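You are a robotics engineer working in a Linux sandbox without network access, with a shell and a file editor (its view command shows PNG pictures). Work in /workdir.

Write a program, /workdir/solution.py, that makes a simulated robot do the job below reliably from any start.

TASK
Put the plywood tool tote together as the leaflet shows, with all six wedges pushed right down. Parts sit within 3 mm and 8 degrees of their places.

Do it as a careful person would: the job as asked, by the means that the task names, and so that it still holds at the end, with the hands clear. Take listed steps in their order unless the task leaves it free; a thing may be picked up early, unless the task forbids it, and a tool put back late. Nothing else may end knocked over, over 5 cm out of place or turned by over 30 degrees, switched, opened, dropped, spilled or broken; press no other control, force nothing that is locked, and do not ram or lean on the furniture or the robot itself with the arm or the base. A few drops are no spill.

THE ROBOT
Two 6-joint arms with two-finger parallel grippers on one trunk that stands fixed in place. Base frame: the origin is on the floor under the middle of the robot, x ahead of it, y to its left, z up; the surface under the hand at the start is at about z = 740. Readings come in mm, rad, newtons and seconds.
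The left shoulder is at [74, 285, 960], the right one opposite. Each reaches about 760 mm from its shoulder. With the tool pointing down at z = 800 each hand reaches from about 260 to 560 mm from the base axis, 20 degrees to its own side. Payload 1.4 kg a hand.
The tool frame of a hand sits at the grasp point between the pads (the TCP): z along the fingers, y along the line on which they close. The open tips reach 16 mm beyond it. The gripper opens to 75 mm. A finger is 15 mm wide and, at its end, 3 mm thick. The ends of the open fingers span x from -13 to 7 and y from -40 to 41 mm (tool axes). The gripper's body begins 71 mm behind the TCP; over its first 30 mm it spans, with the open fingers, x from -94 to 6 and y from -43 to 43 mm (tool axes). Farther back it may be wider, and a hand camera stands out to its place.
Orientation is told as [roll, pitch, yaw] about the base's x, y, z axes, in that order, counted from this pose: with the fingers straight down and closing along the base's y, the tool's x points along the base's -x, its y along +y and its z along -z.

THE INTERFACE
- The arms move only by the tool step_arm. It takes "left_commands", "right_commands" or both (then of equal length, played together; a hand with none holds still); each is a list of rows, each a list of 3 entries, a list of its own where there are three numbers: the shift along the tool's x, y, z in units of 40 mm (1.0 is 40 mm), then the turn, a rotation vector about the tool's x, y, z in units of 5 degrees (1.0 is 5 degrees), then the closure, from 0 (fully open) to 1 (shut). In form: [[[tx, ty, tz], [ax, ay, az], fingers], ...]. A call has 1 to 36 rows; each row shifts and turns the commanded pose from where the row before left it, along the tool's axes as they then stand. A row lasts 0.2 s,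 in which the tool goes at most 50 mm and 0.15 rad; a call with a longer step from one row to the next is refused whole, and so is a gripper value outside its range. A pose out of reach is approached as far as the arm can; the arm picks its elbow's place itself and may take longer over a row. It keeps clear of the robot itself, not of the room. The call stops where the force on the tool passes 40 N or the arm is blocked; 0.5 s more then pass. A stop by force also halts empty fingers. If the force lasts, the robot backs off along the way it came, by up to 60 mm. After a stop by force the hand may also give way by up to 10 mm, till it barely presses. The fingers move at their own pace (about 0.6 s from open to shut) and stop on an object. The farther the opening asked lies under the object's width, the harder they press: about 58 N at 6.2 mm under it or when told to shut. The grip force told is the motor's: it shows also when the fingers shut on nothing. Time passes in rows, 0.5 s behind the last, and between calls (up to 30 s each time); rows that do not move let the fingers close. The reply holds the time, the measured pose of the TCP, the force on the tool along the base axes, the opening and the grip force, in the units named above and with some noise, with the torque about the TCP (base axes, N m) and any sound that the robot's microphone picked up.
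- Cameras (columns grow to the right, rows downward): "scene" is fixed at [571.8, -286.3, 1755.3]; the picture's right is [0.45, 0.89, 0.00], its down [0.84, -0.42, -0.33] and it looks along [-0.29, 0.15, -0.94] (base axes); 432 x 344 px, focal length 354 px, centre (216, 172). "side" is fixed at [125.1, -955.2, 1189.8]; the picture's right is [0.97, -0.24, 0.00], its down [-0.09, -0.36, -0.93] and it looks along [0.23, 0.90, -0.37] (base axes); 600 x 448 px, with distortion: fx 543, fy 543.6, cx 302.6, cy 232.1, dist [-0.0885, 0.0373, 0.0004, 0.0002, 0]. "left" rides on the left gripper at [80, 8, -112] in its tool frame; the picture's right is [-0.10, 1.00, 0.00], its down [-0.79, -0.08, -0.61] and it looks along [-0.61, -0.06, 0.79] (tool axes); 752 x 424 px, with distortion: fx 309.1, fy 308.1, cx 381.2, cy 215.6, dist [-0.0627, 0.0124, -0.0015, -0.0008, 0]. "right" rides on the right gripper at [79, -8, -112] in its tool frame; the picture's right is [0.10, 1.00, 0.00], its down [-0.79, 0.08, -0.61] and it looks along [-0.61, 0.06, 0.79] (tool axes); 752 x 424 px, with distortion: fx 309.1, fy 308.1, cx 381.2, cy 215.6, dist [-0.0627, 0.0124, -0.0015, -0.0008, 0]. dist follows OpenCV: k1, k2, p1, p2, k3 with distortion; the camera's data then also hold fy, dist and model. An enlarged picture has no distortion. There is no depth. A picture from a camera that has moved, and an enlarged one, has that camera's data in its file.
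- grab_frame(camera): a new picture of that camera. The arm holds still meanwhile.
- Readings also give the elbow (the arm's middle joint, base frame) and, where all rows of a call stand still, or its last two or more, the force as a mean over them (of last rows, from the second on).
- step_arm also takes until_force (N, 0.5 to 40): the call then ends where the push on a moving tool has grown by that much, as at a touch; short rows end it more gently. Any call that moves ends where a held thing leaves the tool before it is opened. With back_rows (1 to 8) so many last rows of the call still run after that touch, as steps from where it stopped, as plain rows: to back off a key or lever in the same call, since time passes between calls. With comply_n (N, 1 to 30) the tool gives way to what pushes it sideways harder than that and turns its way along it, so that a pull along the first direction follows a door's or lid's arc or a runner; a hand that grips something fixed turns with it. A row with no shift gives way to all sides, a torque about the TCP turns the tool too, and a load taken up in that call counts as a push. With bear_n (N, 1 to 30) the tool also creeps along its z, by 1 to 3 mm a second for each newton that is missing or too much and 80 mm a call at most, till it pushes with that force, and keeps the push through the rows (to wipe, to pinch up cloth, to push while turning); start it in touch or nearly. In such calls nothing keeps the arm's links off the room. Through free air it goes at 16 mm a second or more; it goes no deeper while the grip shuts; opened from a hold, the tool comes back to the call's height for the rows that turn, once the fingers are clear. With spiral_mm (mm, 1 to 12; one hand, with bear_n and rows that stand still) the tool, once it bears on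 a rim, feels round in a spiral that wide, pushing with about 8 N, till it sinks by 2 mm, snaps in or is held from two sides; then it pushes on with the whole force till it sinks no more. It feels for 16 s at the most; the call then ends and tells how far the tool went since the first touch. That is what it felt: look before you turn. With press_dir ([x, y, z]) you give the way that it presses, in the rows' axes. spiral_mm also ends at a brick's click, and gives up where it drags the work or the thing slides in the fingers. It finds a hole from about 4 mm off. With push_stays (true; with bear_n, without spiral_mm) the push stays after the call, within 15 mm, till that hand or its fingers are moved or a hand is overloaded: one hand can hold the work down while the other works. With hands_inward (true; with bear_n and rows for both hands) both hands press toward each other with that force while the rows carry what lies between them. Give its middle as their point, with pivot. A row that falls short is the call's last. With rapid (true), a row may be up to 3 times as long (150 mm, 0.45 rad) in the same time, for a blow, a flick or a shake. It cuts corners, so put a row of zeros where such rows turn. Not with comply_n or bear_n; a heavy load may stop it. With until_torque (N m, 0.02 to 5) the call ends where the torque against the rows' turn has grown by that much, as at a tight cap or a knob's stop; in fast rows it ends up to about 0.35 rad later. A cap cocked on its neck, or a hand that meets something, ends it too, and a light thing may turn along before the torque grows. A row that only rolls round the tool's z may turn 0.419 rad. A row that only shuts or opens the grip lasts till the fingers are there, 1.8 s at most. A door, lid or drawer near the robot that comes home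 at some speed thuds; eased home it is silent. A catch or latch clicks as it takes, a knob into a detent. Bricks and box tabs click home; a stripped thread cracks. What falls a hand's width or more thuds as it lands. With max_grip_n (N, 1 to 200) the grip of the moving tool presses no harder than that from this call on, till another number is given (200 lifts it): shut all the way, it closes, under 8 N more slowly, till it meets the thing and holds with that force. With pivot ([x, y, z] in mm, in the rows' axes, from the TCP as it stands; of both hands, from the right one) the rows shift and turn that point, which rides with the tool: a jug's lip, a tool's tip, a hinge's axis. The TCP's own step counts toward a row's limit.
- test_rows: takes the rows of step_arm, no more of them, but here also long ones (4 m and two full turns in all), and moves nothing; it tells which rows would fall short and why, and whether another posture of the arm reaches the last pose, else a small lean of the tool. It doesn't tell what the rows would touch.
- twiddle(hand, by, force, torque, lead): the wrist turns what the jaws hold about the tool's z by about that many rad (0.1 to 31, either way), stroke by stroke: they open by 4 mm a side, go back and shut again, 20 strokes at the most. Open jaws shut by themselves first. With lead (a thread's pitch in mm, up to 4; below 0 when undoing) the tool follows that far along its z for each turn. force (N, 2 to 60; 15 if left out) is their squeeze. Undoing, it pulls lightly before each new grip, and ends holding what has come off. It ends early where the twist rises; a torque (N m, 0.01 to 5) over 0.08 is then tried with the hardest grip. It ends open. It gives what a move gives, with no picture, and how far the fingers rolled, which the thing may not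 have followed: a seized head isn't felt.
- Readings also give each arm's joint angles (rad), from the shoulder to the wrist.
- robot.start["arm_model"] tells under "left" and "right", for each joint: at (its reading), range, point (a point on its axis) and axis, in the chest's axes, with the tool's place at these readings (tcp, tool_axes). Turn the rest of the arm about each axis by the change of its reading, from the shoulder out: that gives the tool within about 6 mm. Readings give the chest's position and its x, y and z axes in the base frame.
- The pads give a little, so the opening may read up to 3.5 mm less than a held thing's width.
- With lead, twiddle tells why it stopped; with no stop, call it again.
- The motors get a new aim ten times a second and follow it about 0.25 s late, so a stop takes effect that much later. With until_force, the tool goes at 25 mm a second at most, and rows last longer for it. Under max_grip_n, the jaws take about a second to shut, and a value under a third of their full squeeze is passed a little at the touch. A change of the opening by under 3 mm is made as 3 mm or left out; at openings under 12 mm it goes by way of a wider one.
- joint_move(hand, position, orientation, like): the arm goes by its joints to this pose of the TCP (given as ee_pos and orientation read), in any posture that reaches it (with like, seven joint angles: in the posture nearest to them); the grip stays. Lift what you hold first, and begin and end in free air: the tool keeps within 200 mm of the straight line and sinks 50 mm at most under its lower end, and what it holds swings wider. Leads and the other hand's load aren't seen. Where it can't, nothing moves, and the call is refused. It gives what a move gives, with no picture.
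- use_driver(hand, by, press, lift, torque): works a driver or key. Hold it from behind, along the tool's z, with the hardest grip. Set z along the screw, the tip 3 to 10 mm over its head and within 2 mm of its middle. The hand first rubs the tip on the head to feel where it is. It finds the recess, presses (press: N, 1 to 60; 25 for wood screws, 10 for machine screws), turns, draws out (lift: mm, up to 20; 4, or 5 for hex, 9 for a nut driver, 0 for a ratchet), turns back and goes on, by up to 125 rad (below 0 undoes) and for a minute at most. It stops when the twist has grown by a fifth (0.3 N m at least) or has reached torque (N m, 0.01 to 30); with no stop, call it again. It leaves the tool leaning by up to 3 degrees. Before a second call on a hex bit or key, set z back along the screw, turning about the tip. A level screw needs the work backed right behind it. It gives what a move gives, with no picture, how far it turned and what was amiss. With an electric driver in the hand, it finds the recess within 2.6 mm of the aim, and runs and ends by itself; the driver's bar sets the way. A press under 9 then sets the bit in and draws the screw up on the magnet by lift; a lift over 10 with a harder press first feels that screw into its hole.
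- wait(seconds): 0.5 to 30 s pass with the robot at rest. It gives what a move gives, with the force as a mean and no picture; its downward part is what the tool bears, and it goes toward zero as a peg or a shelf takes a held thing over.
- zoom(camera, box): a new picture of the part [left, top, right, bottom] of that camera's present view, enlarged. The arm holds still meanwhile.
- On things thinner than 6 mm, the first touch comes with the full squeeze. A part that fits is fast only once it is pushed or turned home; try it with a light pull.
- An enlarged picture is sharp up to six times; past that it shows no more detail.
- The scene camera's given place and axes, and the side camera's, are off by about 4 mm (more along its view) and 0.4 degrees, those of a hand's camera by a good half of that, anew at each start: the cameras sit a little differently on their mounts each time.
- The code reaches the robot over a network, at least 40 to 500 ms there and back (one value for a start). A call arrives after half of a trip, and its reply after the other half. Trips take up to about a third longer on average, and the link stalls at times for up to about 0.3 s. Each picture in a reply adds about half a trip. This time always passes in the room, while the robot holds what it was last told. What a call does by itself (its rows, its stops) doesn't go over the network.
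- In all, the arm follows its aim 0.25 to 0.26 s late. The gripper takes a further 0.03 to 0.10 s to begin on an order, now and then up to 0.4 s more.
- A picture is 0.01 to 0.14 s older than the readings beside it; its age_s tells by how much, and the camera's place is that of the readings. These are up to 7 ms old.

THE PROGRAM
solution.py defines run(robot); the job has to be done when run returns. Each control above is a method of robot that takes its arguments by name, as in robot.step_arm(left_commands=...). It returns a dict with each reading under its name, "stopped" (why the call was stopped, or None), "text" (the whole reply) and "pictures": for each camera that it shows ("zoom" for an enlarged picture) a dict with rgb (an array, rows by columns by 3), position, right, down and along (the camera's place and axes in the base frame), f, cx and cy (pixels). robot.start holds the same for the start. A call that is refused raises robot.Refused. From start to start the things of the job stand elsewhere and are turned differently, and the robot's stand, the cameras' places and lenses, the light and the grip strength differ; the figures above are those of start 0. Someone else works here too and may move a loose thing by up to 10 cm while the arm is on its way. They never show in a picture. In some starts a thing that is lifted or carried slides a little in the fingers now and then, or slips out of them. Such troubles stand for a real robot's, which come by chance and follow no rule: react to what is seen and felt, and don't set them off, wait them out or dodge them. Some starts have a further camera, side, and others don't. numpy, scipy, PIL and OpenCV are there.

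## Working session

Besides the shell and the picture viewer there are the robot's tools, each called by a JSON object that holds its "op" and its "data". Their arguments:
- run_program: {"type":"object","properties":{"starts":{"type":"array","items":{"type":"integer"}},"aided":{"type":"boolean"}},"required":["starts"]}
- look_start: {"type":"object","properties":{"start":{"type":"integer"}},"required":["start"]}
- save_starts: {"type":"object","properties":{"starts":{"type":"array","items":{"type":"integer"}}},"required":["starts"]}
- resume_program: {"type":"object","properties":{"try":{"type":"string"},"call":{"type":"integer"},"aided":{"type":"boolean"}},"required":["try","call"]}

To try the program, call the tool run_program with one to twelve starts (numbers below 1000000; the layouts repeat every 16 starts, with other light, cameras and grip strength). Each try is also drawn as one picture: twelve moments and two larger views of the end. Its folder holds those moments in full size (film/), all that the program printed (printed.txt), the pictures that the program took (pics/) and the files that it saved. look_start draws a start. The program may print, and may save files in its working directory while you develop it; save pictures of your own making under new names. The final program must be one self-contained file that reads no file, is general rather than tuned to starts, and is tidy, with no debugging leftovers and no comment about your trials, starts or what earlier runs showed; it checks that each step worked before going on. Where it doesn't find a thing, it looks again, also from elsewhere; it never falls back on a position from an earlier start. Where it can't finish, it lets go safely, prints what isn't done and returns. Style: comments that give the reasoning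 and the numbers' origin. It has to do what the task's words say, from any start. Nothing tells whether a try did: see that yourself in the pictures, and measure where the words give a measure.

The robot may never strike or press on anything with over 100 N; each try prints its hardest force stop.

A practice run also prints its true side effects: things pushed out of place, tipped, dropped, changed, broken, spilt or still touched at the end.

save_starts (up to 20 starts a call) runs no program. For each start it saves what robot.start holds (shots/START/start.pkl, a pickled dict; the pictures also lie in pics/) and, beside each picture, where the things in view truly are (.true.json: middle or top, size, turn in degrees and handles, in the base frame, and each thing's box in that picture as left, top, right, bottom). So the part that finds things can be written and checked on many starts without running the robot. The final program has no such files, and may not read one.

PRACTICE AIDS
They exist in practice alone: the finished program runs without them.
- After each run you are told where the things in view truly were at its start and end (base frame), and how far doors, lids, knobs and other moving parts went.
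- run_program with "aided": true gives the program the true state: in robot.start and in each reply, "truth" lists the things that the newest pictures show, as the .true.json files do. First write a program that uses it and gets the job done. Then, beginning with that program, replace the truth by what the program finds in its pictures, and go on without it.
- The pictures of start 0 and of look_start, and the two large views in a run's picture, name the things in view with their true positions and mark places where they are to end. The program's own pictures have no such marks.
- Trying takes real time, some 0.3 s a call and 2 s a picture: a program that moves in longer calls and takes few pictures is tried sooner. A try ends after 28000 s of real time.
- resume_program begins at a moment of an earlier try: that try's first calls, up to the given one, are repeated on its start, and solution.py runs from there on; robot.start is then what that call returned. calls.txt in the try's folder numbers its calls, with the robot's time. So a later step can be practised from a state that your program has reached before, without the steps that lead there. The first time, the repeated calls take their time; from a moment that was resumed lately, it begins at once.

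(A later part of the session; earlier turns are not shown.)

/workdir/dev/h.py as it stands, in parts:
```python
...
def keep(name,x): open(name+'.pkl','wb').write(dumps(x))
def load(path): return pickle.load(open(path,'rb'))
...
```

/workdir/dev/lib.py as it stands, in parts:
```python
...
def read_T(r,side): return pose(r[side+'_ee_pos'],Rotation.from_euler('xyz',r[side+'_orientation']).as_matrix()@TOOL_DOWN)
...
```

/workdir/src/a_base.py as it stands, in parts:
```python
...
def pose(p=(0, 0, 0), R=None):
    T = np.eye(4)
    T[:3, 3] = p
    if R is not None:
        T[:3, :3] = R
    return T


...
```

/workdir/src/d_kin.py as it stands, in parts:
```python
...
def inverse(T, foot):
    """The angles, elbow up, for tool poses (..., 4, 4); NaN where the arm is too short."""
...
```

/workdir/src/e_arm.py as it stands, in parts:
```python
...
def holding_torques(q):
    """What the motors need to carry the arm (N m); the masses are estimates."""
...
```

View /workdir/runs/027_start7/film.png

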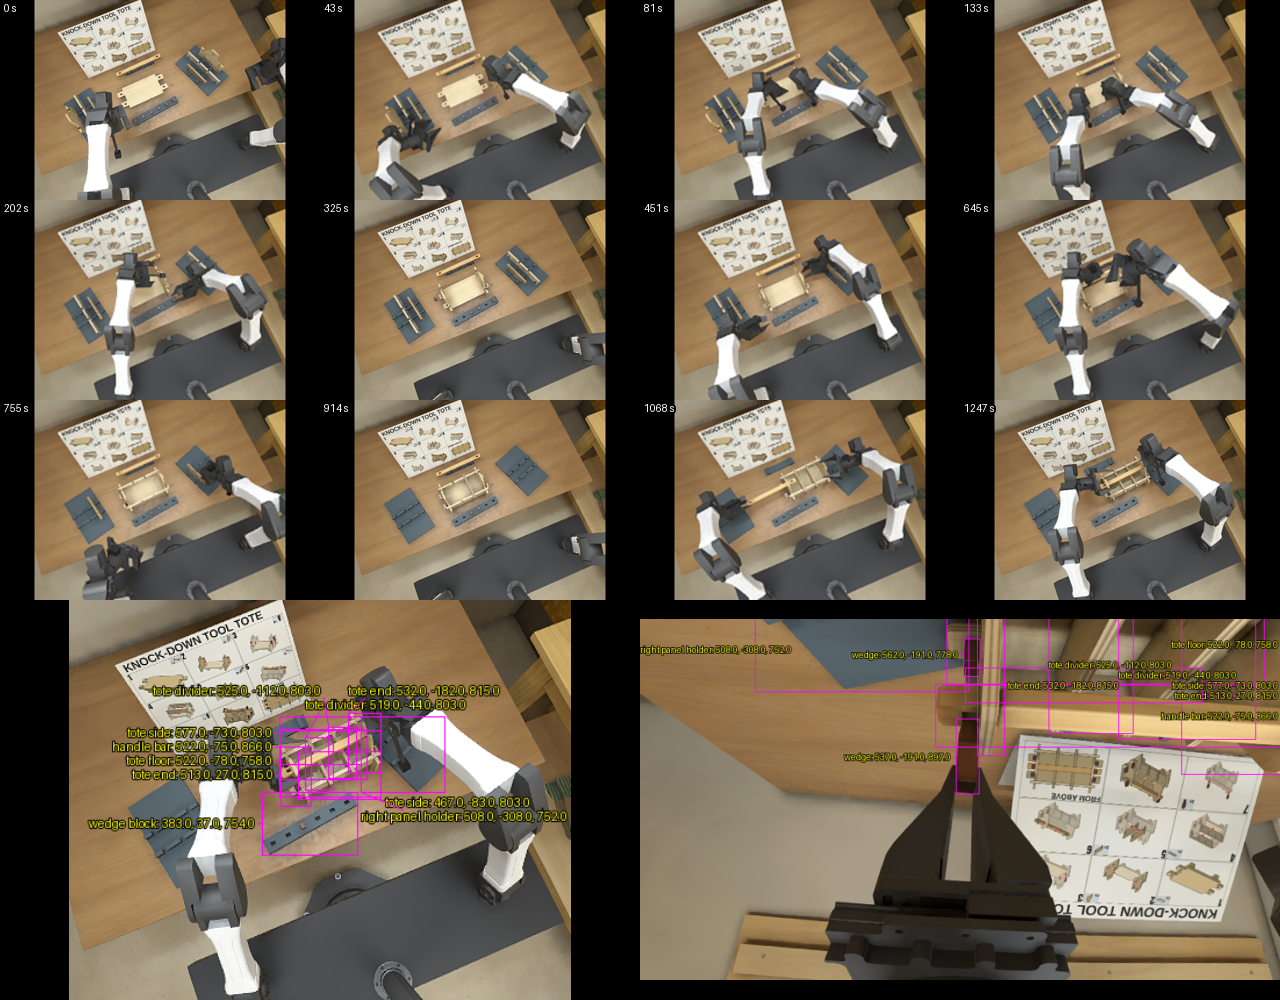

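```bash
cd /workdir; ./lg 027_start7 686 | cut -c1-130 | head -90
```

```text
[ 686 1041.7] in hand [ -2.4 -0.7 3.7 -24.4 1. -14.1] (93, 0.97)
[ 686 1041.7] at [243.9] [[0.0, 2.5, 5.9]] [-1. -1.2 0.6]
[ 691 1049.4] in hand [ -2.3 -0.6 3.7 -24. 0.7 -14.1] (91, 0.98)
[ 691 1049.4] at [252.4] [[0.0, -1.7, 0.3]] [0.7 0.5 0. ]
[ 695 1055.0] in hand [ -2.4 -0.7 3.7 -24. 0.7 -14. ] (91, 1.0)
[ 695 1055.0] at [253.1] [[0.0, 0.3, -1.2]] [0.1 0.1 0.1]
[ 698 1058.8] in hand [ -2.2 -0.7 3.5 -24.2 0.6 -14.1] (94, 0.98)
[ 698 1058.8] at [239.3] [[0.0, -0.5, -1.2]] [-0.3 -0.2 0.6]
[ 701 1066.9] doubt with other 0.48
[ 703 1066.9] in hand [ -2. -0.8 3.3 -23.1 -0.1 -13.1] (118, 0.74)
[ 703 1066.9] TROUBLE the floor is not where it should be
[ 703 1066.9] CHECKPOINT 703 cpu 151
[ 713 1087.2] CHECKPOINT 713 cpu 153
[ 716 1100.8] in hand [ -2.2 -0.8 3.3 -23.1 0.1 -13.9] (44, 0.93)
[ 717 1103.4] way bar left 0 ask 0.0
[ 719 1110.5] doubt with other 0.50
[ 721 1110.5] in hand [ -2.3 -0.7 3.5 -22.7 0.8 -14. ] (159, 0.96)
[ 721 1110.5] at [268.8] [[0.0, -0.8, 12.8]] [-0.3 -2.4 -0.5]
[ 726 1118.9] in hand [ -2.3 -0.6 3.6 -23. 1.2 -14.2] (165, 0.92)
[ 726 1118.9] at [253.7] [[0.0, -0.3, 1.6]] [-0.5 -0.4 -0.1]
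[ 729 1122.1] in hand [ -2.3 -0.6 3.7 -23.1 1.7 -14.2] (170, 0.91)
[ 729 1122.1] at [252.9] [[0.0, -0.0, 3.7]] [-0.3 -0.7 0. ]
[ 732 1125.2] in hand [ -2.2 -0.6 3.6 -22.8 1. -14.1] (170, 0.92)
[ 732 1125.2] at [251.8] [[0.0, -1.1, -4.2]] [-0. 0.5 -0.3]
[ 735 1129.0] in hand [ -2.3 -0.5 3.5 -22.8 0.9 -14.2] (174, 0.95)
[ 735 1129.0] at [234.7] [[0.0, 0.2, -0.0]] [-0.3 -0. 0.2]
[ 738 1136.6] doubt with other 0.42
[ 740 1136.6] in hand [ -2.3 -0.6 3.5 -22.8 0.8 -14.1] (158, 0.92)
[ 740 1136.6] at [61.8] [[0.0, 0.3, -0.4]] [ 0.3 -0.1 0.3]
[ 743 1140.9] in hand [ -2.4 -0.4 3.7 -23.5 0.8 -14.5] (142, 0.97)
[ 743 1140.9] at [47.2] [[0.0, -0.2, -0.5]] [-1. -0.2 0.1]
[ 746 1145.3] in hand [ -2.5 -0.5 3.8 -23.1 1.1 -14.2] (159, 0.88)
[ 746 1145.3] at [30.9] [[0.0, 0.4, 0.0]] [ 0.6 -0.2 0.2]
[ 749 1149.8] in hand [ -2.4 -0.5 3.6 -23.7 1. -14.5] (172, 0.97)
[ 749 1149.8] at [2.1] [[0.0, -0.3, -0.2]] [-0.8 -0.1 0. ]
[ 752 1153.1] in hand [ -2.3 -0.5 3.5 -23.5 1.1 -14.5] (172, 0.95)
[ 752 1153.1] at [0.8] [[0.0, 0.1, 0.0]] [-0. -0.2 0.1]
[ 757 1158.3] left at [1.2] [[0.0, -0.1, 0.5]] [-1.5 -0.1 0.1] (164, 0.98)
[ 757 1158.3] CHECKPOINT 757 cpu 164
[ 757 1158.3] ===== wedge [-116. 0. 8.] part [381. 10. 768.] right 3.8 left 8.2 ask 2.1 lean 28 w 12.0
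[ 764 1172.7] take miss 0.78 [-1.42 1.16 -1.88 -0.05 0.08 -0.29]
[ 765 1174.2] gap 10.8
[ 767 1176.3] in hand [-1.3 -0.2 -1.8 0.3 0.2 -0.3] (44, 1.0)
[ 767 1176.3] CHECKPOINT 767 cpu 168
[ 770 1180.1] in hand [-1.4 -0.1 -2.1 0.3 0.5 -0.3] (88, 0.98)
[ 771 1182.5] way wedge left 5.2 ask 1.5
[ 773 1185.8] doubt with other 0.29
[ 776 1185.8] in hand [-1.4 -0. -1.9 0.3 0.3 -0.2] (143, 0.98)
[ 776 1185.8] at [44.9] [[8.5, 0.9, 0.0]] [-0.1 -0.3 0.3]
[ 779 1190.2] in hand [-1.5 -0. -1.8 0.4 0.2 -0.2] (82, 1.0)
[ 779 1190.2] at [27.1] [[-0.2, -0.4, 0.0]] [ 0.3 -0.1 -0.4]
[ 782 1193.9] in hand [-1.5 -0.1 -1.8 0.3 0.2 -0.2] (77, 0.97)
[ 782 1193.9] at [21.] [[-0.5, 3.7, 0.0]] [-1.5 -0.2 0. ]
[ 785 1197.5] in hand [-1.5 -0.1 -1.7 0.3 0.2 -0.2] (77, 0.98)
[ 785 1197.5] at [21.] [[-0.5, 4.4, 0.0]] [-2.1 -0.3 0. ]
[ 789 1203.2] in hand [-1.4 -0. -1.7 0.2 0.1 -0.1] (84, 0.98)
[ 789 1203.2] at [26.6] [[0.9, -0.6, 0.0]] [0.3 0.1 0. ]
[ 792 1206.9] in hand [-1.5 -0.1 -1.7 0.3 0.1 -0.2] (77, 1.0)
[ 792 1206.9] at [21.1] [[-0.6, 6.2, 0.0]] [-1.8 -0.1 -0.1]
[ 795 1210.4] in hand [-1.5 -0. -1.6 0.3 0.2 -0.2] (77, 1.0)
[ 795 1210.4] at [21.3] [[-0.6, 6.1, 0.0]] [-3. -0.4 -0.2]
[ 798 1213.6] in hand [-1.5 -0. -1.6 0.3 0.1 -0.1] (86, 0.98)
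[ 798 1213.6] at [28.3] [[1.6, 0.4, 0.0]] [-0. -0.2 0. ]
[ 802 1219.2] in hand [-1.4 0. -1.7 0.3 0.1 -0.2] (82, 1.0)
[ 802 1219.2] at [26.] [[-1.3, 0.4, 0.0]] [-0.1 -0.1 -0.3]
[ 807 1226.9] in hand [-1.5 -0. -1.7 0.4 0.1 -0.2] (82, 0.98)
[ 807 1226.9] at [27.] [[-0.9, 0.4, 0.0]] [-0.2 -0.1 0.2]
[ 810 1230.7] in hand [-1.4 -0. -1.7 0.3 -0.1 -0.2] (77, 0.96)
[ 810 1230.7] at [21.1] [[-0.1, 1.6, 0.0]] [-1.1 0.1 -0.3]
[ 813 1234.0] in hand [-1.5 -0. -1.6 0.2 0. -0.2] (77, 0.96)
[ 813 1234.0] at [21.2] [[-0.3, 3.0, 0.0]] [-1.8 -0.3 -0.3]
[ 817 1239.4] in hand [-1.5 -0. -1.6 0.3 0.1 -0.1] (86, 1.0)
[ 817 1239.4] at [27.4] [[0.3, 0.5, 0.0]] [-0.1 0.1 0.1]
[ 820 1243.2] in hand [-1.5 -0. -1.7 0.3 0. -0.1] (75, 0.98)
[ 820 1243.2] at [21.] [[1.6, 4.3, 0.0]] [-1.7 0. 0.1]
[ 823 1246.7] in hand [-1.5 -0. -1.6 0.2 0.1 -0.1] (77, 0.98)
[ 823 1246.7] at [21.3] [[-0.8, 4.9, 0.0]] [-2.7 0.2 -0.6]
[ 823 1246.7] TROUBLE the wedge doesn't go in
[ 823 1246.7] CHECKPOINT 823 cpu 175
```

```bash
cd /workdir; ./sl 027_start3; ./sl 027_start2; ./sl 027_start0
```

```text
[ 22 25.4] ===== block [115. 0. 28.] part [198. 77. 761.] left 2.1 left 0.0 ask 0.0 lean 15 w 12.0 [40.9][27.5][8.3][0.6] left[0.7] (41, 1.0)
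[ 48 59.0] ===== block [69. 0. 28.] part [200. 169. 761.] left 2.4 left 0.0 ask 0.0 lean 10 w 16.0 [40.8][28.2][27.][6.5][0.] left[0.3] (48, 1.0)
[ 77 96.8] ===== end [-104. 0. 0.] part [ 340. -347. 749.] right 1.8 left 0 ask 0.0 lean 20 w 9.0  d0.22 [56. 55.5][43.9 44. ][8.2 8.2][0. 0.1] left[ 0.1 -0. ] (250, 0.83)
[ 116 160.0] ===== end [104. 0. 0.] part [366. 445. 749.] left 1.8 left 0 ask 0.0 lean 20 w 9.0  d0.22 [52.7 52.7][42.7 42.7][6.9 6.3][-0.4 -0.5] left[-0.6 -0.4] (210, 0.88)
[ 154 217.3] ===== wedge [-116. -30. 36.] part [232. 29. 768.] right 4.7 left 5.2 ask 1.5 lean 45 w 16.0  d0.46 [38.1][27.1][9.3] left[-0.1] (42, 1.0)
[ 186 284.6] PRESS right 12 lean 23 1.5  left[-0.2] (50, 0.98) left[-0.3] (49, 0.95)
[ 196 307.0] ===== wedge [-116. 30. 36.] part [230. 75. 768.] left 5.5 left 0.0 ask 0.0 lean 5 w 16.0  d0.43 [43.5][29.2][21.5][21.3][29.3][9.3][0.2] left[-0.] (28, 1.0)
[ 237 380.9] ===== wedge [116. 30. 36.] part [228. 167. 768.] left 3.4 left 0.0 ask 0.0 lean 35 w 16.0  d0.74 [40.1][28.][7.6][0.1] left[-0.1] (40, 1.0)
[ 271 436.0] ===== wedge [116. -30. 36.] part [227. 214. 769.] left 3.0 left 0.0 ask 0.0 lean 30 w 16.0  d0.50 [41.1][29.1][8.2][0.1] left[-0.2] (30, 1.0)
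[ 307 481.4] ===== side [ 0. -56. 36.] part [369. 389. 749.] left 1.1 left 0 ask 0.0 lean 10 w 9.0  d0.42 [69.5 68.5][57.7 57.1][38.9 38.2][33.7 34.7][14.4 15.2][-0.6 -0.5] left[-1.4 -0.2] (192, 0.93)
[ 347 542.1] ===== side [ 0. 56. 36.] part [ 333. -290. 749.] right 0.9 left 0 ask 0.0 lean 10 w 9.0  d0.43 [73.9 74.5][57.2 57.7][37.6 38.3][33.1 33.2][14. 13.9][-0.5 0.2] left[-0.3 0.3] (261, 0.87)
[ 388 605.3] ===== divider [-33. 0. 36.] part [ 328. -238. 749.] right 0.8 left 0 ask 0.0 lean 10 w 9.0  d0.28 [72.7 73.1][60.9 60.7][41.7 41.7][34.3 34.4][33.5 33.5][14.7 14.7][-0.1 0. ] left[-0.1 -0.1] (161, 0.86)
[ 429 664.4] ===== divider [33. 0. 36.] part [372. 334. 749.] left 0.7 left 0 ask 0.0 lean 10 w 9.0  d0.40 [75.9 77.1][61. 60.7][40.5 40.3][31.9 31.3][12.6 12.2][0.1 0.3] left[-0. 0.1] (123, 0.88)
[ 466 718.9] ===== bar [ 0. 0. 126.] part [512. 61. 767.] left 1.1 left 0 ask 0.0 lean 0 w 20.0  d0.61 [267.1][254.8][237.] d0.69 [59.3][43.9][43.1][25.3][1.2][-0.2] left[-0.3] (141, 0.95)
[ 518 797.0] ===== wedge [-116. 0. 8.] part [228. 121. 768.] right 2.4 left 0.0 ask 0.0 lean 30 w 16.0  d0.25 [40.8][25.5][5.5][-0.1] left[-0.] (87, 0.98)
[ 551 846.0] ===== wedge [116. 0. 8.] part [231. -18. 768.] left 1.9 left 0.0 ask 0.0 lean 40 w 16.0  d0.35 [42.7][27.5][8.4][-0.1] left[0.1] (74, 1.0)


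[ 19 27.5] ===== block [69. 0. 28.] part [337. 128. 761.] left 0.9 left 0.0 ask 0.0 lean 15 w 12.0 [42.5][25.9][6.2][-0.3] left[-0.1] (41, 1.0)
[ 47 72.7] ===== block [-115. 0. 28.] part [405. -18. 761.] right 0.9 left 0.0 ask 0.0 lean 20 w 16.0 [42.3][28.2][26.7][7.6][0.4] left[0.1] (41, 0.95)
[ 76 120.8] ===== block [-69. 0. 28.] part [ 404. -105. 761.] left 1.2 left 0.0 ask 0.0 lean 30 w 16.0 [43.6][26.4][25.6][26.6][9.4][0.2] left[-0.3] (39, 1.0)
[ 110 176.9] ===== end [-104. 0. 0.] part [ 515. -369. 749.] right 1.7 left 0 ask 0.0 lean 40 w 9.0  d0.21 [52.5 52.7][44. 44.1][8.4 9.6][-0.2 -0.1] left[-0.2 0.1] (255, 0.92)
[ 149 244.3] ===== end [104. 0. 0.] part [518. 425. 749.] left 1.7 left 0 ask 0.0 lean 40 w 9.0  d0.24 [54.1 55.6][45.3 45.3][43.9 43.9][8.4 6.6][0.1 0.4] left[0.6 0.7] (223, 0.91)
[ 190 311.9] ===== wedge [-116. 30. 36.] part [369. -37. 768.] right 5.7 left 13.4 ask 3.1 lean 45 w 16.0  d0.24 [43.3][25.4][8.6] left[0.1] (62, 1.0)
[ 223 378.3] PRESS right 12 lean 30 1.5  left[-0.2] (53, 0.98) left[-0.4] (47, 0.97)
[ 234 403.4] ===== wedge [116. -30. 36.] part [369. 101. 768.] left 5.3 left 0.0 ask 0.6 lean 6 w 16.0  d0.56 [41.7][27.1][27.3][20.3][20.1][28.9][8.3][-0.8] left[0.2] (12, 1.0)
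[ 284 497.8] ===== wedge [-116. -30. 36.] part [366. -84. 768.] right 4.7 left 8.2 ask 2.1 lean 45 w 16.0  d0.24 [45.8][26.4][6.7] left[-0.] (62, 0.98)
[ 316 559.5] PRESS right 12 lean 38 1.9  left[-0.2] (53, 1.0) left[-0.3] (53, 1.0)
[ 326 582.3] ===== wedge [116. 30. 36.] part [371. 146. 768.] left 3.0 left 0.0 ask 0.0 lean 25 w 16.0  d0.53 [43.][27.1][25.9][26.6][8.7][-0.3] left[0.2] (21, 1.0)
[ 370 658.0] ===== side [ 0. -56. 36.] part [ 515. -314. 749.] right 4.3 left 12 ask 1.3 lean 40 w 9.0  d0.43 [69.2 72.6][61.2 62.3][56.5 56.8][34.5 35. ][36.6 35.4][14.9 14.5] left[0.2 0. ] (211, 0.90)
[ 409 725.6] ===== side [ 0. 56. 36.] part [520. 369. 749.] left 1.1 left 0 ask 0.0 lean 30 w 9.0  d0.34 [71.4 68.9][59.4 58.2][39.5 39.8][32.9 33. ][33. 33.4][15.4 16.6][0. 0.6] left[ 0.3 -0. ] (244, 0.81)
[ 453 803.9] ===== divider [-33. 0. 36.] part [ 516. -258. 749.] right 1.4 left 0 ask 0.0 lean 40 w 9.0  d0.36 [67.2 68.5][58.1 58.2][40.9 40.6][32.9 32.8][31.3 31.3][13.2 13.1][-0. -0.3] left[-0.1 -0.1] (153, 0.85)
[ 495 871.4] ===== divider [33. 0. 36.] part [521. 314. 749.] left 1.0 left 0 ask 0.0 lean 30 w 9.0  d0.31 [76. 74.9][59.1 58.7][41.5 41.4][35. 35.3][13.9 13.6][-0.3 -0.6] left[ 0.2 -0.3] (154, 0.89)
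[ 534 936.6] ===== bar [ 0. 0. 126.] part [645. 67. 767.] left 2.8 left 0 ask 0.0 lean 21 w 23.96540223590223 
[ 548 965.7] TROUBLE the bar can't be put anywhere 
[ 556 978.1] TROUBLE the bar can't be put anywhere 
[ 563 983.5] TROUBLE the bar can't be put anywhere 
[ 570 989.0] TROUBLE the bar can't be put anywhere 


[ 19 25.1] ===== block [-69. -0. 28.] part [251. -9. 761.] right 0.9 left 0.0 ask 0.0 lean 5 w 12.0 [40.5][27.6][27.1][7.4][-0.1] left[-0.1] (42, 1.0)
[ 50 71.2] ===== block [23. -0. 28.] part [187. 27. 761.] right 1.8 left 0.0 ask 0.0 lean 20 w 12.0 [41.2][26.8][7.][-0.1] left[-0.3] (35, 1.0)
[ 76 105.1] ===== table [433. 473. 746.] part [ 273. -216. 746.] left 3.5 left 0 ask 0.0 lean 20 w 16.0 [22.2][3.1] left[2.3] (75, 0.96)
[ 99 142.6] ===== block [69. -0. 28.] part [432. 472. 748.] left 2.8 left 0.0 ask 0.6 lean 60 w 16.0 [42.2][27.4][0.1][-0.] left[0.1] (34, 1.0)
[ 126 181.5] ===== block [115. 0. 28.] part [ 187. -112. 761.] right 6.0 left 0.0 ask 0.6 lean 10 w 16.0 [43.4][25.8][7.1][1.] left[1.] (61, 0.96)
[ 155 225.7] ===== end [104. 0. 0.] part [363. 256. 749.] left 2.1 left 0 ask 0.0 lean 30 w 9.0  d0.22 [55. 55.2][45.5 45.4][6.7 6.7][0.2 0.2] left[0.3 0.5] (238, 0.79)
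[ 193 283.3] ===== end [-104. 0. 0.] part [ 375. -509. 749.] right 1.8 left 0 ask 0.0 lean 20 w 9.0  d0.21 [53.6 53.4][50.5 50.4][40.2 39.6][6.1 6.1][-0.4 -0.1] left[-0.6 -0.3] (208, 0.90)
[ 238 349.6] ===== wedge [116. -30. 36.] part [ 219. -100. 768.] left 5.0 left 8.2 ask 2.1 lean 45 w 16.0  d0.29 [41.2][25.5][16.3] left[0.1] (78, 0.97)
[ 270 413.0] PRESS left 12 lean 28 1.4  left[-0.5] (46, 1.0) left[-0.9] (46, 0.97)
[ 279 431.7] ===== wedge [-116. -30. 36.] part [218. -55. 768.] right 4.7 left 0.0 ask 0.0 lean 5 w 16.0  d1.4767558766564297 [41.2][27.2][6.7][-1.4] left[-0.7] (36, 1.0)
[ 316 500.0] ===== wedge [116. 30. 36.] part [218. -6. 769.] left 4.7 left 6.0 ask 1.7 lean 50 w 16.0 
[ 322 519.1] TROUBLE the hand has met something 
[ 331 531.3] ===== wedge [-116. 30. 36.] part [ 217. -200. 768.] right 7.4 left 13.4 ask 3.1 lean 35 w 16.0 
[ 337 555.6] TROUBLE the hand has met something 
[ 345 564.6] ===== wedge [116. 30. 36.] part [218. -14. 769.] left 4.1 left 5.2 ask 1.5 lean 50 w 16.0 
[ 351 586.5] TROUBLE the hand has met something 
[ 359 594.9] ===== wedge [116. 30. 36.] part [218. -22. 769.] left 4.1 left 5.2 ask 1.5 lean 50 w 16.0 
[ 365 617.3] TROUBLE the hand has met something 
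```

```bash
cd /workdir; cat dev/h.py; cat dev/t18.py; ls runs/027_start7 | head -20; ls runs/027_start7 | wc -l
```

```text
"""dev harness: records calls, saves overlays of fits, checkpoints"""
import lib,copyreg,traceback,io
from lib import *
_names={id(v):k for k,v in vars(lib).items() if isinstance(v,Shape)}
for i,s in enumerate(FINGERS): _names[id(s)]=f'FINGERS[{i}]'
for i,s in enumerate(LINKS): _names[id(s)]=f'LINKS[{i}]'
def _shape(n): return eval(n,vars(lib))
copyreg.pickle(Shape,lambda s:(_shape,(_names[id(s)],)))
def _shape_name(s): return _names.get(id(s))
def _none(): return None
class Spy:
    def __init__(s,robot):
        s.robot=robot;s.start=robot.start;s.Refused=robot.Refused;s.n=0;s.time=robot.start['time'];s.last=robot.start;s.truth=robot.start.get('truth');s.log=[];s.worst=0
    def __reduce__(s): return (_none,())
    def __getattr__(s,name):
        f=getattr(s.robot,name)
        def call(**k):
            s.n+=1
            r=f(**k);s.time=r.get('time',s.time)
            if 'left_ee_pos' in r: s.last=r
            if r.get('truth') is not None and r.get('pictures'): s.truth=r['truth']
            if r.get('stopped'): say('  !! stopped:',r['stopped'])
            t=r.get('text','')
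            for line in t.splitlines():
                if 'sound' in line.lower() or 'hear' in line.lower(): say('  !! ',line[:150])
            s.log.append((s.n,name,k,{a:b for a,b in r.items() if a not in('pictures','truth')}))
            return r
        return call
spy=None;LOG=None;OV=True;count=[0]
def say(*a):
    LOG.write(f'[{spy.n:4d} {spy.time:6.1f}] '+' '.join(str(x) for x in a)+'\n');LOG.flush()
lib.say=say
_fit=Bench.fit
def fit(self,pictures,free=None,tries=2,**k):
    before={t:t.T for t in self.things+[a.hand for a in self.arms]};t0=time.process_time()
    pre=dumps((self,pictures,free,tries,k)) if OV=='keep' else None
    f=_fit(self,pictures,free,tries,**k)
    count[0]+=1;tag=f'{spy.n:04d}_{count[0]%10}'
    txt=[]
    for b in f.free:
        if b in before:
            d=difference(b.T,before[b])
            if norm(d[:3])>1 or norm(d[3:])>DEG: txt.append(f'{b.name[:5]}:{d[:3].round(1).tolist()}{(d[3:]/DEG).round(1).tolist()}'.replace(' ',''))
    sup=' '.join(f'{b.name[:3]}{f.seen(b)[0]}/{f.seen(b)[1]*100:.0f}' for b in f.shown if f.seen(b)[0]>8 and (f.seen(b)[1]<.6 or (free and b in free) or b.name=='floor'))
    say(f'  fit {tag} {"".join(p.camera.name[0] for p in pictures)} {time.process_time()-t0:.1f}s',' '.join(txt),'|',sup)
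    if OV:
        ims=[overlay(f,i) for i in range(len(pictures))]
        h=max(i.shape[0] for i in ims)
        cv2.imwrite(f'o{tag}.jpg',np.hstack([np.pad(i,((0,h-i.shape[0]),(0,0),(0,0))) for i in ims])[...,::-1],[1,88])
        if pre: open(f'f{tag}.pkl','wb').write(pre)
    return f
Bench.fit=fit
def _pic(camera,rgb,f,centre,dist,size):
    d={'f':f[0],'fy':f[1],'cx':centre[0]+.5,'cy':centre[1]+.5,'dist':dist,'size':size}
    if rgb is not None: d['rgb']=cv2.imdecode(rgb,1)
    return Picture(d,camera)
copyreg.pickle(Picture,lambda p:(_pic,(p.camera,None if p.rgb is None else cv2.imencode('.png',p.rgb)[1],p.f,p.centre,p.dist,p.size)))
def dumps(x): return pickle.dumps(x)
def keep(name,x): open(name+'.pkl','wb').write(dumps(x))
def load(path): return pickle.load(open(path,'rb'))
def attach(job,robot):
    job.robot=robot
    for a in job.arms: a.robot=robot
def begin(robot):
    global spy,LOG
    spy=Spy(robot);LOG=open('log.txt','w');return spy
def offline():
    global spy,LOG,OV
    class S: n=0;time=0
    spy=S();LOG=sys.stdout;OV=False
_picture=Bench.picture
PICS=[]
def picture(self,*a,**k):
    p=_picture(self,*a,**k)
    if OV=='keep': keep(f'p{spy.n:04d}',(self,p,a,k))
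    return p
Bench.picture=picture
def guarded(f):
    try: f()
    except Exception:
        say(traceback.format_exc());print(traceback.format_exc().strip().splitlines()[-1][:200])
    keep('calls',spy.log)

_run=Arm.run
def run_(self,path):
    r=_run(self,path)
    if VERBOSE: say('      ran',len(path),'lag',((self.aim-self.q)/DEG).round(2),'F',spy.last[self.side+'_wrist_force'])
    return r
VERBOSE=False
Arm.run=run_

def patch(job):
    for a in job.arms:
        for k,v in dict(push=np.zeros(6),grasp=None,goal=None,tries=0,way_out=None,lie=a.held and a.held.local).items(): a.__dict__.setdefault(k,v)
    job.__dict__.setdefault('missing',[]);job.__dict__.setdefault('doubted',set())
    if hasattr(job,'steps') and not hasattr(job.steps[0][0],'kind'): job.steps=job.seats()
def surveyed(s):
    b=load(sorted(glob.glob(f'/workdir/runs/02[01]_start{s}/ck_*.pkl'))[0]);patch(b);return b
"""largest commanded-vs-read offsets"""
from h import *
out=[]
for d in sys.argv[1:]:
  for f in glob.glob(f'/workdir/runs/{d}*/calls.pkl'):
    aim={}
    for n,name,k,r in load(f):
        for side in('left','right'):
            if side not in aim and side+'_ee_pos' in r and name!='step_arm': pass
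            if name=='joint_move' and k['hand']==side: aim[side]=pose(k['position'],Rotation.from_euler('xyz',k['orientation']).as_matrix()@TOOL_DOWN)
            if name=='step_arm' and side+'_commands' in k:
                if side not in aim:
                    st=pickle.load(open(f'/workdir/shots/{int(f.split("start")[1].split("/")[0])%16}/start.pkl','rb'));aim[side]=read_T(st,side)
                for t,a,_ in k[side+'_commands']: aim[side]=aim[side]@pose(np.array(t)*40,rot(np.array(a)*5*DEG))
                dd=difference(aim[side],read_T(r,side))
                out.append((norm(dd[:3]).round(1),(norm(dd[3:])/DEG).round(1),f.split('/')[3],n,side,r[side+'_wrist_force'],(r['stopped'] or '')[:50]))
for o in sorted(out,key=lambda o:-o[0])[:14]: print(*o)
calls.pkl
calls.txt
ck_102.pkl
ck_120.pkl
ck_132.pkl
ck_156.pkl
ck_167.pkl
ck_19.pkl
ck_199.pkl
ck_215.pkl
ck_226.pkl
ck_244.pkl
ck_254.pkl
ck_28.pkl
ck_283.pkl
ck_295.pkl
ck_324.pkl
ck_333.pkl
ck_390.pkl
ck_399.pkl
1041
```

```bash
cd /workdir; grep -A28 "^\[ 544" runs/027_start7/log.txt | cut -c1-220 | head -50
```

```text
[ 544  831.7]   fit 0544_5 lr 0.6s  | flo156/81 div136/88
[ 544  831.7]      in hand [ 0.9 -0.1  1.6  0.1 -0.1  0.2] (136, 0.8823529411764706)
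[ 544  831.7]    at [74.2 73.4] [[-0.4, -0.4, 0.0], [0.2, -0.4, 0.0]] [ 0.4  0.4 -0.3] bias [-0.1  0.1 -0.  -0.1 -0.  -0.1]
[ 549  840.5]   fit 0549_6 lr 0.6s  | flo153/79 div134/90
[ 549  840.5]      in hand [ 0.6 -0.1  1.5  0.3  0.1  0.1] (134, 0.9029850746268657)
[ 549  840.5]    at [57.3 57.3] [[-0.1, 0.2, 0.0], [-0.2, 0.2, 0.0]] [-0.  -0.4  0.1] bias [-0.2 -0.  -0.6 -0.1  0.2 -0.2]
[ 552  844.5]   fit 0552_7 lr 0.5s  | flo156/78 div136/88
[ 552  844.5]      in hand [ 0.7 -0.1  1.5  0.3 -0.3  0.1] (136, 0.875)
[ 552  844.5]    at [54.1 55.9] [[2.1, 3.6, 0.0], [2.8, 3.6, 0.0]] [-0.9  0.6 -0.4] bias [-0.2 -0.  -0.6 -0.1  0.2 -0.2]
[ 555  848.3]   fit 0555_8 lr 0.5s  | flo131/73 div135/87
[ 555  848.3]      in hand [ 0.9 -0.1  1.7  0.  -0.6  0.1] (135, 0.8666666666666667)
[ 555  848.3]    at [54.5 57.5] [[2.4, 3.1, 0.0], [3.0, 3.1, 0.0]] [-1.5  1.4 -0.3] bias [-0.2 -0.  -0.6 -0.1  0.2 -0.2]
[ 560  856.5]   fit 0560_9 lr 0.6s  | flo129/73 div133/89
[ 560  856.5]      in hand [ 0.7 -0.1  1.6  0.3 -0.3  0.1] (133, 0.8947368421052632)
[ 560  856.5]    at [58.5 59.1] [[0.2, 0.8, 0.0], [0.1, 0.8, 0.0]] [-0.3 -0.   0. ] bias [-0.1 -0.3 -0.5 -0.1  0.1 -0.2]
[ 563  860.6]   fit 0563_0 lr 0.4s divid:[-0.2,0.3,0.4][-0.2,1.0,0.2] | flo129/74 div136/82
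[ 563  860.6]      in hand [ 0.9 -0.2  1.9 -0.  -1.4  0.3] (136, 0.8161764705882353)
[ 563  860.6]    at [54.4 54.9] [[1.9, 3.2, 0.0], [2.4, 3.2, 0.0]] [-0.3  1.1 -0.3] bias [-0.1 -0.3 -0.5 -0.1  0.1 -0.2]
[ 566  864.2]   fit 0566_1 lr 0.3s  | flo143/78 div131/88
[ 566  864.2]      in hand [ 0.9 -0.1  2.  -0.1 -1.4  0.2] (131, 0.8778625954198473)
[ 566  864.2]    at [54.8 58.5] [[2.0, 3.7, 0.0], [2.2, 3.6, 0.0]] [-1.9  1.6 -0.1] bias [-0.1 -0.3 -0.5 -0.1  0.1 -0.2]
[ 570  869.9]   fit 0570_2 lr 0.5s rest:[1.2,0.3,0.0][0.0,0.0,-0.2] holde:[1.5,1.9,0.0][0.0,0.0,-0.4] left:[0.5,0.9,0.3][-0.0,-0.1,0.0] divid:[0.7,1.2,0.2][0.2,-0.3,0.3] | flo156/79 div134/92
[ 570  869.9]      in hand [ 0.9 -0.2  1.9  0.3 -1.2  0.2] (134, 0.917910447761194)
[ 570  869.9]    at [60.  60.6] [[-1.3, 0.6, 0.0], [-1.8, 0.6, 0.0]] [-0.3 -0.4  0.3] bias [-0.2 -0.2 -0.9  0.2  0.2 -0.3]
[ 573  873.3]   fit 0573_3 lr 0.4s  | flo156/79 div131/92
[ 573  873.3]      in hand [ 0.9 -0.2  1.8  0.3 -1.2  0.2] (131, 0.916030534351145)
[ 573  873.3]    at [60.5 60.9] [[0.6, 1.4, 0.0], [0.4, 1.4, 0.0]] [-0.2  0.1  0.1] bias [-0.2 -0.2 -0.9  0.2  0.2 -0.3]
[ 578  881.2]   fit 0578_4 lr 0.6s  | flo156/81 div132/89
[ 578  881.2]      in hand [ 0.9 -0.1  1.8  0.3 -1.3  0.2] (132, 0.8863636363636364)
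[ 578  881.2]    at [59.8 59.6] [[0.3, 0.0, 0.0], [0.6, 0.0, 0.0]] [ 0.1  0.  -0.2] bias [-0.2 -0.3 -0.8  0.1  0.2 -0.1]
[ 581  885.3]   fit 0581_5 lr 0.5s left:[-0.1,-1.0,-0.1][-0.0,0.1,-0.1] divid:[-0.5,-1.1,-0.1][-0.2,0.9,0.0] | flo154/81 div136/87
```

```bash
cd /workdir/dev; cat lib.py | head -40; cat > t20.py <<'EOF'
"""collect aim paths and readings of all step_arm calls"""
from h import *
out=[]
for f in sorted(glob.glob('/workdir/runs/02[37]_start*/calls.pkl')):
    s=int(f.split("start")[1].split("/")[0])
    st=pickle.load(open(f'/workdir/shots/{s%16}/start.pkl','rb'))
    foot={side:np.array(st["chest position"]) + np.array(st["arm_model"][side]["point"][0]) * (1, 1, 0) for side in('left','right')}
    aim={side:read_T(st,side) for side in foot};last={side:read_T(st,side) for side in foot}
    for n,name,k,r in load(f):
        for side in('left','right'):
            if name=='joint_move' and k['hand']==side: aim[side]=pose(k['position'],Rotation.from_euler('xyz',k['orientation']).as_matrix()@TOOL_DOWN)
            if name=='step_arm' and side+'_commands' in k:
                P=[aim[side]]
                for t,a,_ in k[side+'_commands']: P.append(P[-1]@pose(np.array(t)*40,rot(np.array(a)*5*DEG)))
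                aim[side]=P[-1]
                out.append(dict(run=f.split('/')[3],n=n,side=side,path=inverse(np.array(P),foot[side]),q0=inverse(last[side],foot[side]),q1=inverse(read_T(r,side),foot[side]),
                    gap=r[side+'_finger_gap'],stopped=r['stopped'],F=r[side+'_wrist_force'],grip=k[side+'_commands'][-1][2],foot=foot[side]))
        for side in('left','right'):
            if side+'_ee_pos' in r: last[side]=read_T(r,side)
keep('/workdir/tmp/moves',out)
print(len(out))
for m in out:
    if m['run']=='027_start7' and 544<m['n']<585 and m['side']=='left':
        print(m['n'],len(m['path'])-1,'moved',((m['q1']-m['q0'])/DEG).round(2),'lag',((m['path'][-1]-m['q1'])/DEG).round(2),m['F'])
print(holding_torques(m['q1']))
EOF
python t20.py
```

```text
import glob,os,sys,pickle,time
_ns=globals()
for _f in sorted(glob.glob('/workdir/src/*.py')):
    exec(compile(open(_f).read(),_f,'exec'),_ns)
np.set_printoptions(precision=2,suppress=True,linewidth=200)
from PIL import Image
def cam_T(p):
    U,_,V=np.linalg.svd(np.array([p['right'],p['down'],p['along']]).T)
    return pose(p['position'],U@V)
def read_T(r,side): return pose(r[side+'_ee_pos'],Rotation.from_euler('xyz',r[side+'_orientation']).as_matrix()@TOOL_DOWN)
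def overlay(fit,k=0,s=1.0,gamma=.75):
    pic=fit.pictures[k]
    im=cv2.resize((255*(pic.rgb/255.)**gamma).astype(np.uint8),None,fx=s,fy=s,interpolation=cv2.INTER_CUBIC)
    pixels,normal,span,fine,J,owners,points=fit._points(pic)
    if len(pixels):
        pl,st=fit._peaks(pic,pixels,normal,span,3*fine+1)
        ok=(st*np.exp(-.5*(pl/1.5/fine[:,None])**2)).max(1)>.25
        for p,d,o in zip(pixels,span,ok):
            a=((p-d*.25+.5)*s-.5)*16;b=((p+d*.25+.5)*s-.5)*16
            cv2.line(im,tuple(int(v) for v in a),tuple(int(v) for v in b),(0,255,0) if o else (255,0,255),1,cv2.LINE_AA,4)
    return im
def sheet(ims,out,cols=2):
    h=max(i.shape[0] for i in ims);w=max(i.shape[1] for i in ims);rows=(len(ims)+cols-1)//cols
    M=np.zeros((h*rows,w*cols,3),np.uint8)
    for k,i in enumerate(ims): M[k//cols*h:k//cols*h+i.shape[0],k%cols*w:k%cols*w+i.shape[1]]=i
    Image.fromarray(M).save(out)
def truth_T(t):
    c=np.array(t['centre']);y=t['yaw']*DEG;n=t['name']
    if n=='handle bar': return flat_pose(*c,y)
    if n=='wedge':
        if t['tilt']<10: return flat_pose(c[0],c[1],c[2]-2.5,y)
        return None
    if 'holder' in n: y+=np.pi/2
    return flat_pose(c[0],c[1],t['foot_top_z'][0],y)
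SH={'tote floor':FLOOR,'handle bar':BAR,'tote end':END,'tote side':SIDE,'tote divider':DIVIDER,'wedge':WEDGE,'wedge block':BLOCK}
def truth_bodies(s):
    sys.path.insert(0,'/workdir');import json
    T={}
    for f in sorted(glob.glob(f'/workdir/shots/{s%16}/pics/*.true.json')):
        for t in json.load(open(f))['things']: T[(t['name'],tuple(t['centre']))]=t
1723
545 9 moved [-0.1   0.68  2.81 -3.11  0.51 -0.19] lag [-0.16  0.26 -0.89  0.18  0.18 -0.17] [-0.7, -0.6, -1.0]
546 8 moved [-0.    0.44 -0.88  0.43  0.    0.1 ] lag [-0.19 -0.1  -0.61 -0.13  0.24 -0.31] [0.1, 0.4, -0.2]
547 8 moved [-0.1   0.02 -0.13 -0.21  0.27 -0.15] lag [-0.14 -0.37 -0.45 -0.11  0.04 -0.29] [0.5, -0.2, -0.3]
550 10 moved [ 0.14 -0.35  1.9  -3.23 -0.39  0.41] lag [-0.18  1.37 -0.03 -0.56  0.21 -0.64] [0.1, 0.1, 4.2]
553 10 moved [ 0.03 -1.02  1.84 -1.82  0.09 -0.06] lag [-0.19  1.05  0.55 -0.17  0.24 -0.51] [-1.0, -0.3, 3.5]
556 9 moved [-0.15  0.86 -2.75  4.12  0.35 -0.29] lag [-0.08 -0.23 -0.67 -0.04  0.3  -0.17] [-0.9, -0.6, -0.2]
557 8 moved [ 0.08 -0.05 -0.31  0.02  0.34  0.07] lag [-0.12 -0.34 -0.41 -0.05  0.03 -0.21] [0.0, -0.3, -1.2]
558 8 moved [ 0.06 -0.03  0.23 -0.21 -0.36  0.05] lag [-0.21 -0.44 -0.47  0.17  0.22 -0.28] [0.3, -0.2, -0.7]
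561 11 moved [ 0.08 -0.11  1.86 -3.06 -0.34  0.2 ] lag [-0.14  1.25 -0.3  -0.21  0.2  -0.43] [-0.2, -0.3, 4.0]
564 10 moved [-0.3  -1.38  2.49 -2.66  0.78 -0.1 ] lag [-0.21  1.16  0.13  0.28  0.34 -0.34] [-1.0, 0.5, 4.5]
567 9 moved [-0.04  0.81 -2.81  4.51  0.21  0.03] lag [-0.22 -0.12 -1.09  0.3   0.25 -0.38] [-0.1, -0.1, -0.8]
568 8 moved [-0.06  0.18 -0.67  0.4   0.19 -0.17] lag [-0.25 -0.19 -0.86  0.12  0.15 -0.33] [-0.3, 0.3, -1.4]
571 8 moved [ 0.05  0.07 -0.23 -0.02 -0.53  0.09] lag [-0.17 -0.19 -0.77  0.23  0.12 -0.35] [-0.3, -0.1, -1.5]
574 8 moved [-0.05 -0.01  0.03 -0.13 -0.18  0.08] lag [-0.14 -0.24 -0.74  0.41  0.26 -0.39] [-0.4, 0.7, -0.5]
575 8 moved [ 0.15  0.01  0.15  0.46  0.13 -0.4 ] lag [-0.2  -0.31 -0.77  0.07  0.17 -0.01] [-1.0, -0.6, -0.5]
576 8 moved [-0.01  0.   -0.07 -0.25 -0.19  0.43] lag [-0.21 -0.39 -0.68  0.1   0.3  -0.14] [0.5, -0.6, -0.1]
579 11 moved [-0.01 -0.07  1.98 -3.72  0.1   0.24] lag [-0.16  1.14 -0.24 -0.07  0.24 -0.46] [0.2, -0.2, 3.4]
582 11 moved [-0.1  -1.47  2.82 -3.12  0.47 -0.33] lag [-0.05  0.72  0.39  0.85  0.53  0.02] [-1.5, 1.0, 2.9]
[ 0.   -9.22 -5.44 -0.8  -0.07 -0.  ]
```

```bash
cd /workdir/dev; cat > t21.py <<'EOF'
"""joint friction statistics"""
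from h import *
import matplotlib; matplotlib.use('Agg'); import matplotlib.pyplot as plt
M=[m for m in load('/workdir/tmp/moves.pkl') if not m['stopped'] and len(m['path'])>3 and np.isfinite(m['path']).all()]
fig,ax=plt.subplots(3,5,figsize=(16,9))
for m in M:
    p=m['path'];d2=p[2:]-2*p[1:-1]+p[:-2]
    m['shake']=np.abs(d2[:,1]).max()>2.5*DEG and (np.sign(d2[1:,1])!=np.sign(d2[:-1,1])).mean()>.7
    m['calm']=len(p)>7 and m['shake'] and np.abs((p[-1]-(p[-6]+p[-7])/2)[[0,1,2]]).max()<.35*DEG
    m['tau']=holding_torques(m['q1']);m['lag']=(p[-1]-m['q1'])/DEG;m['dir']=(p[-1]-m['q0'])/DEG;m['last']=(p[-1]-p[-3])/DEG
for j in range(5):
    A=[m for m in M if not m['shake'] and abs(m['last'][j])>.8 and abs(m['dir'][j])>3]
    ax[0,j].scatter([m['tau'][j] if j else m['tau'][1] for m in A],[m['lag'][j] for m in A],c=[np.sign(m['last'][j]) for m in A],s=6,cmap='bwr');ax[0,j].set_ylim(-2,2);ax[0,j].grid()
    A=[m for m in M if m['calm']]
    ax[1,j].scatter([m['tau'][j] if j else m['tau'][1] for m in A],[m['lag'][j] for m in A],c=[np.clip(m['dir'][j],-1,1) for m in A],s=6,cmap='bwr');ax[1,j].set_ylim(-2,2);ax[1,j].grid()
    ax[2,j].scatter([np.clip(m['dir'][j],-3,3) for m in A],[m['lag'][j] for m in A],c=[abs(m['tau'][1]) for m in A],s=6);ax[2,j].set_ylim(-2,2);ax[2,j].grid()
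plt.tight_layout();plt.savefig('/workdir/tmp/a.png',dpi=75)
print(len(M),sum(m['shake'] for m in M),sum(m['calm'] for m in M))
EOF
python t21.py
```

```text
Traceback (most recent call last):
  File "/workdir/dev/t21.py", line 3, in <module>
    import matplotlib; matplotlib.use('Agg'); import matplotlib.pyplot as plt
    ^^^^^^^^^^^^^^^^^
ModuleNotFoundError: No module named 'matplotlib'
```

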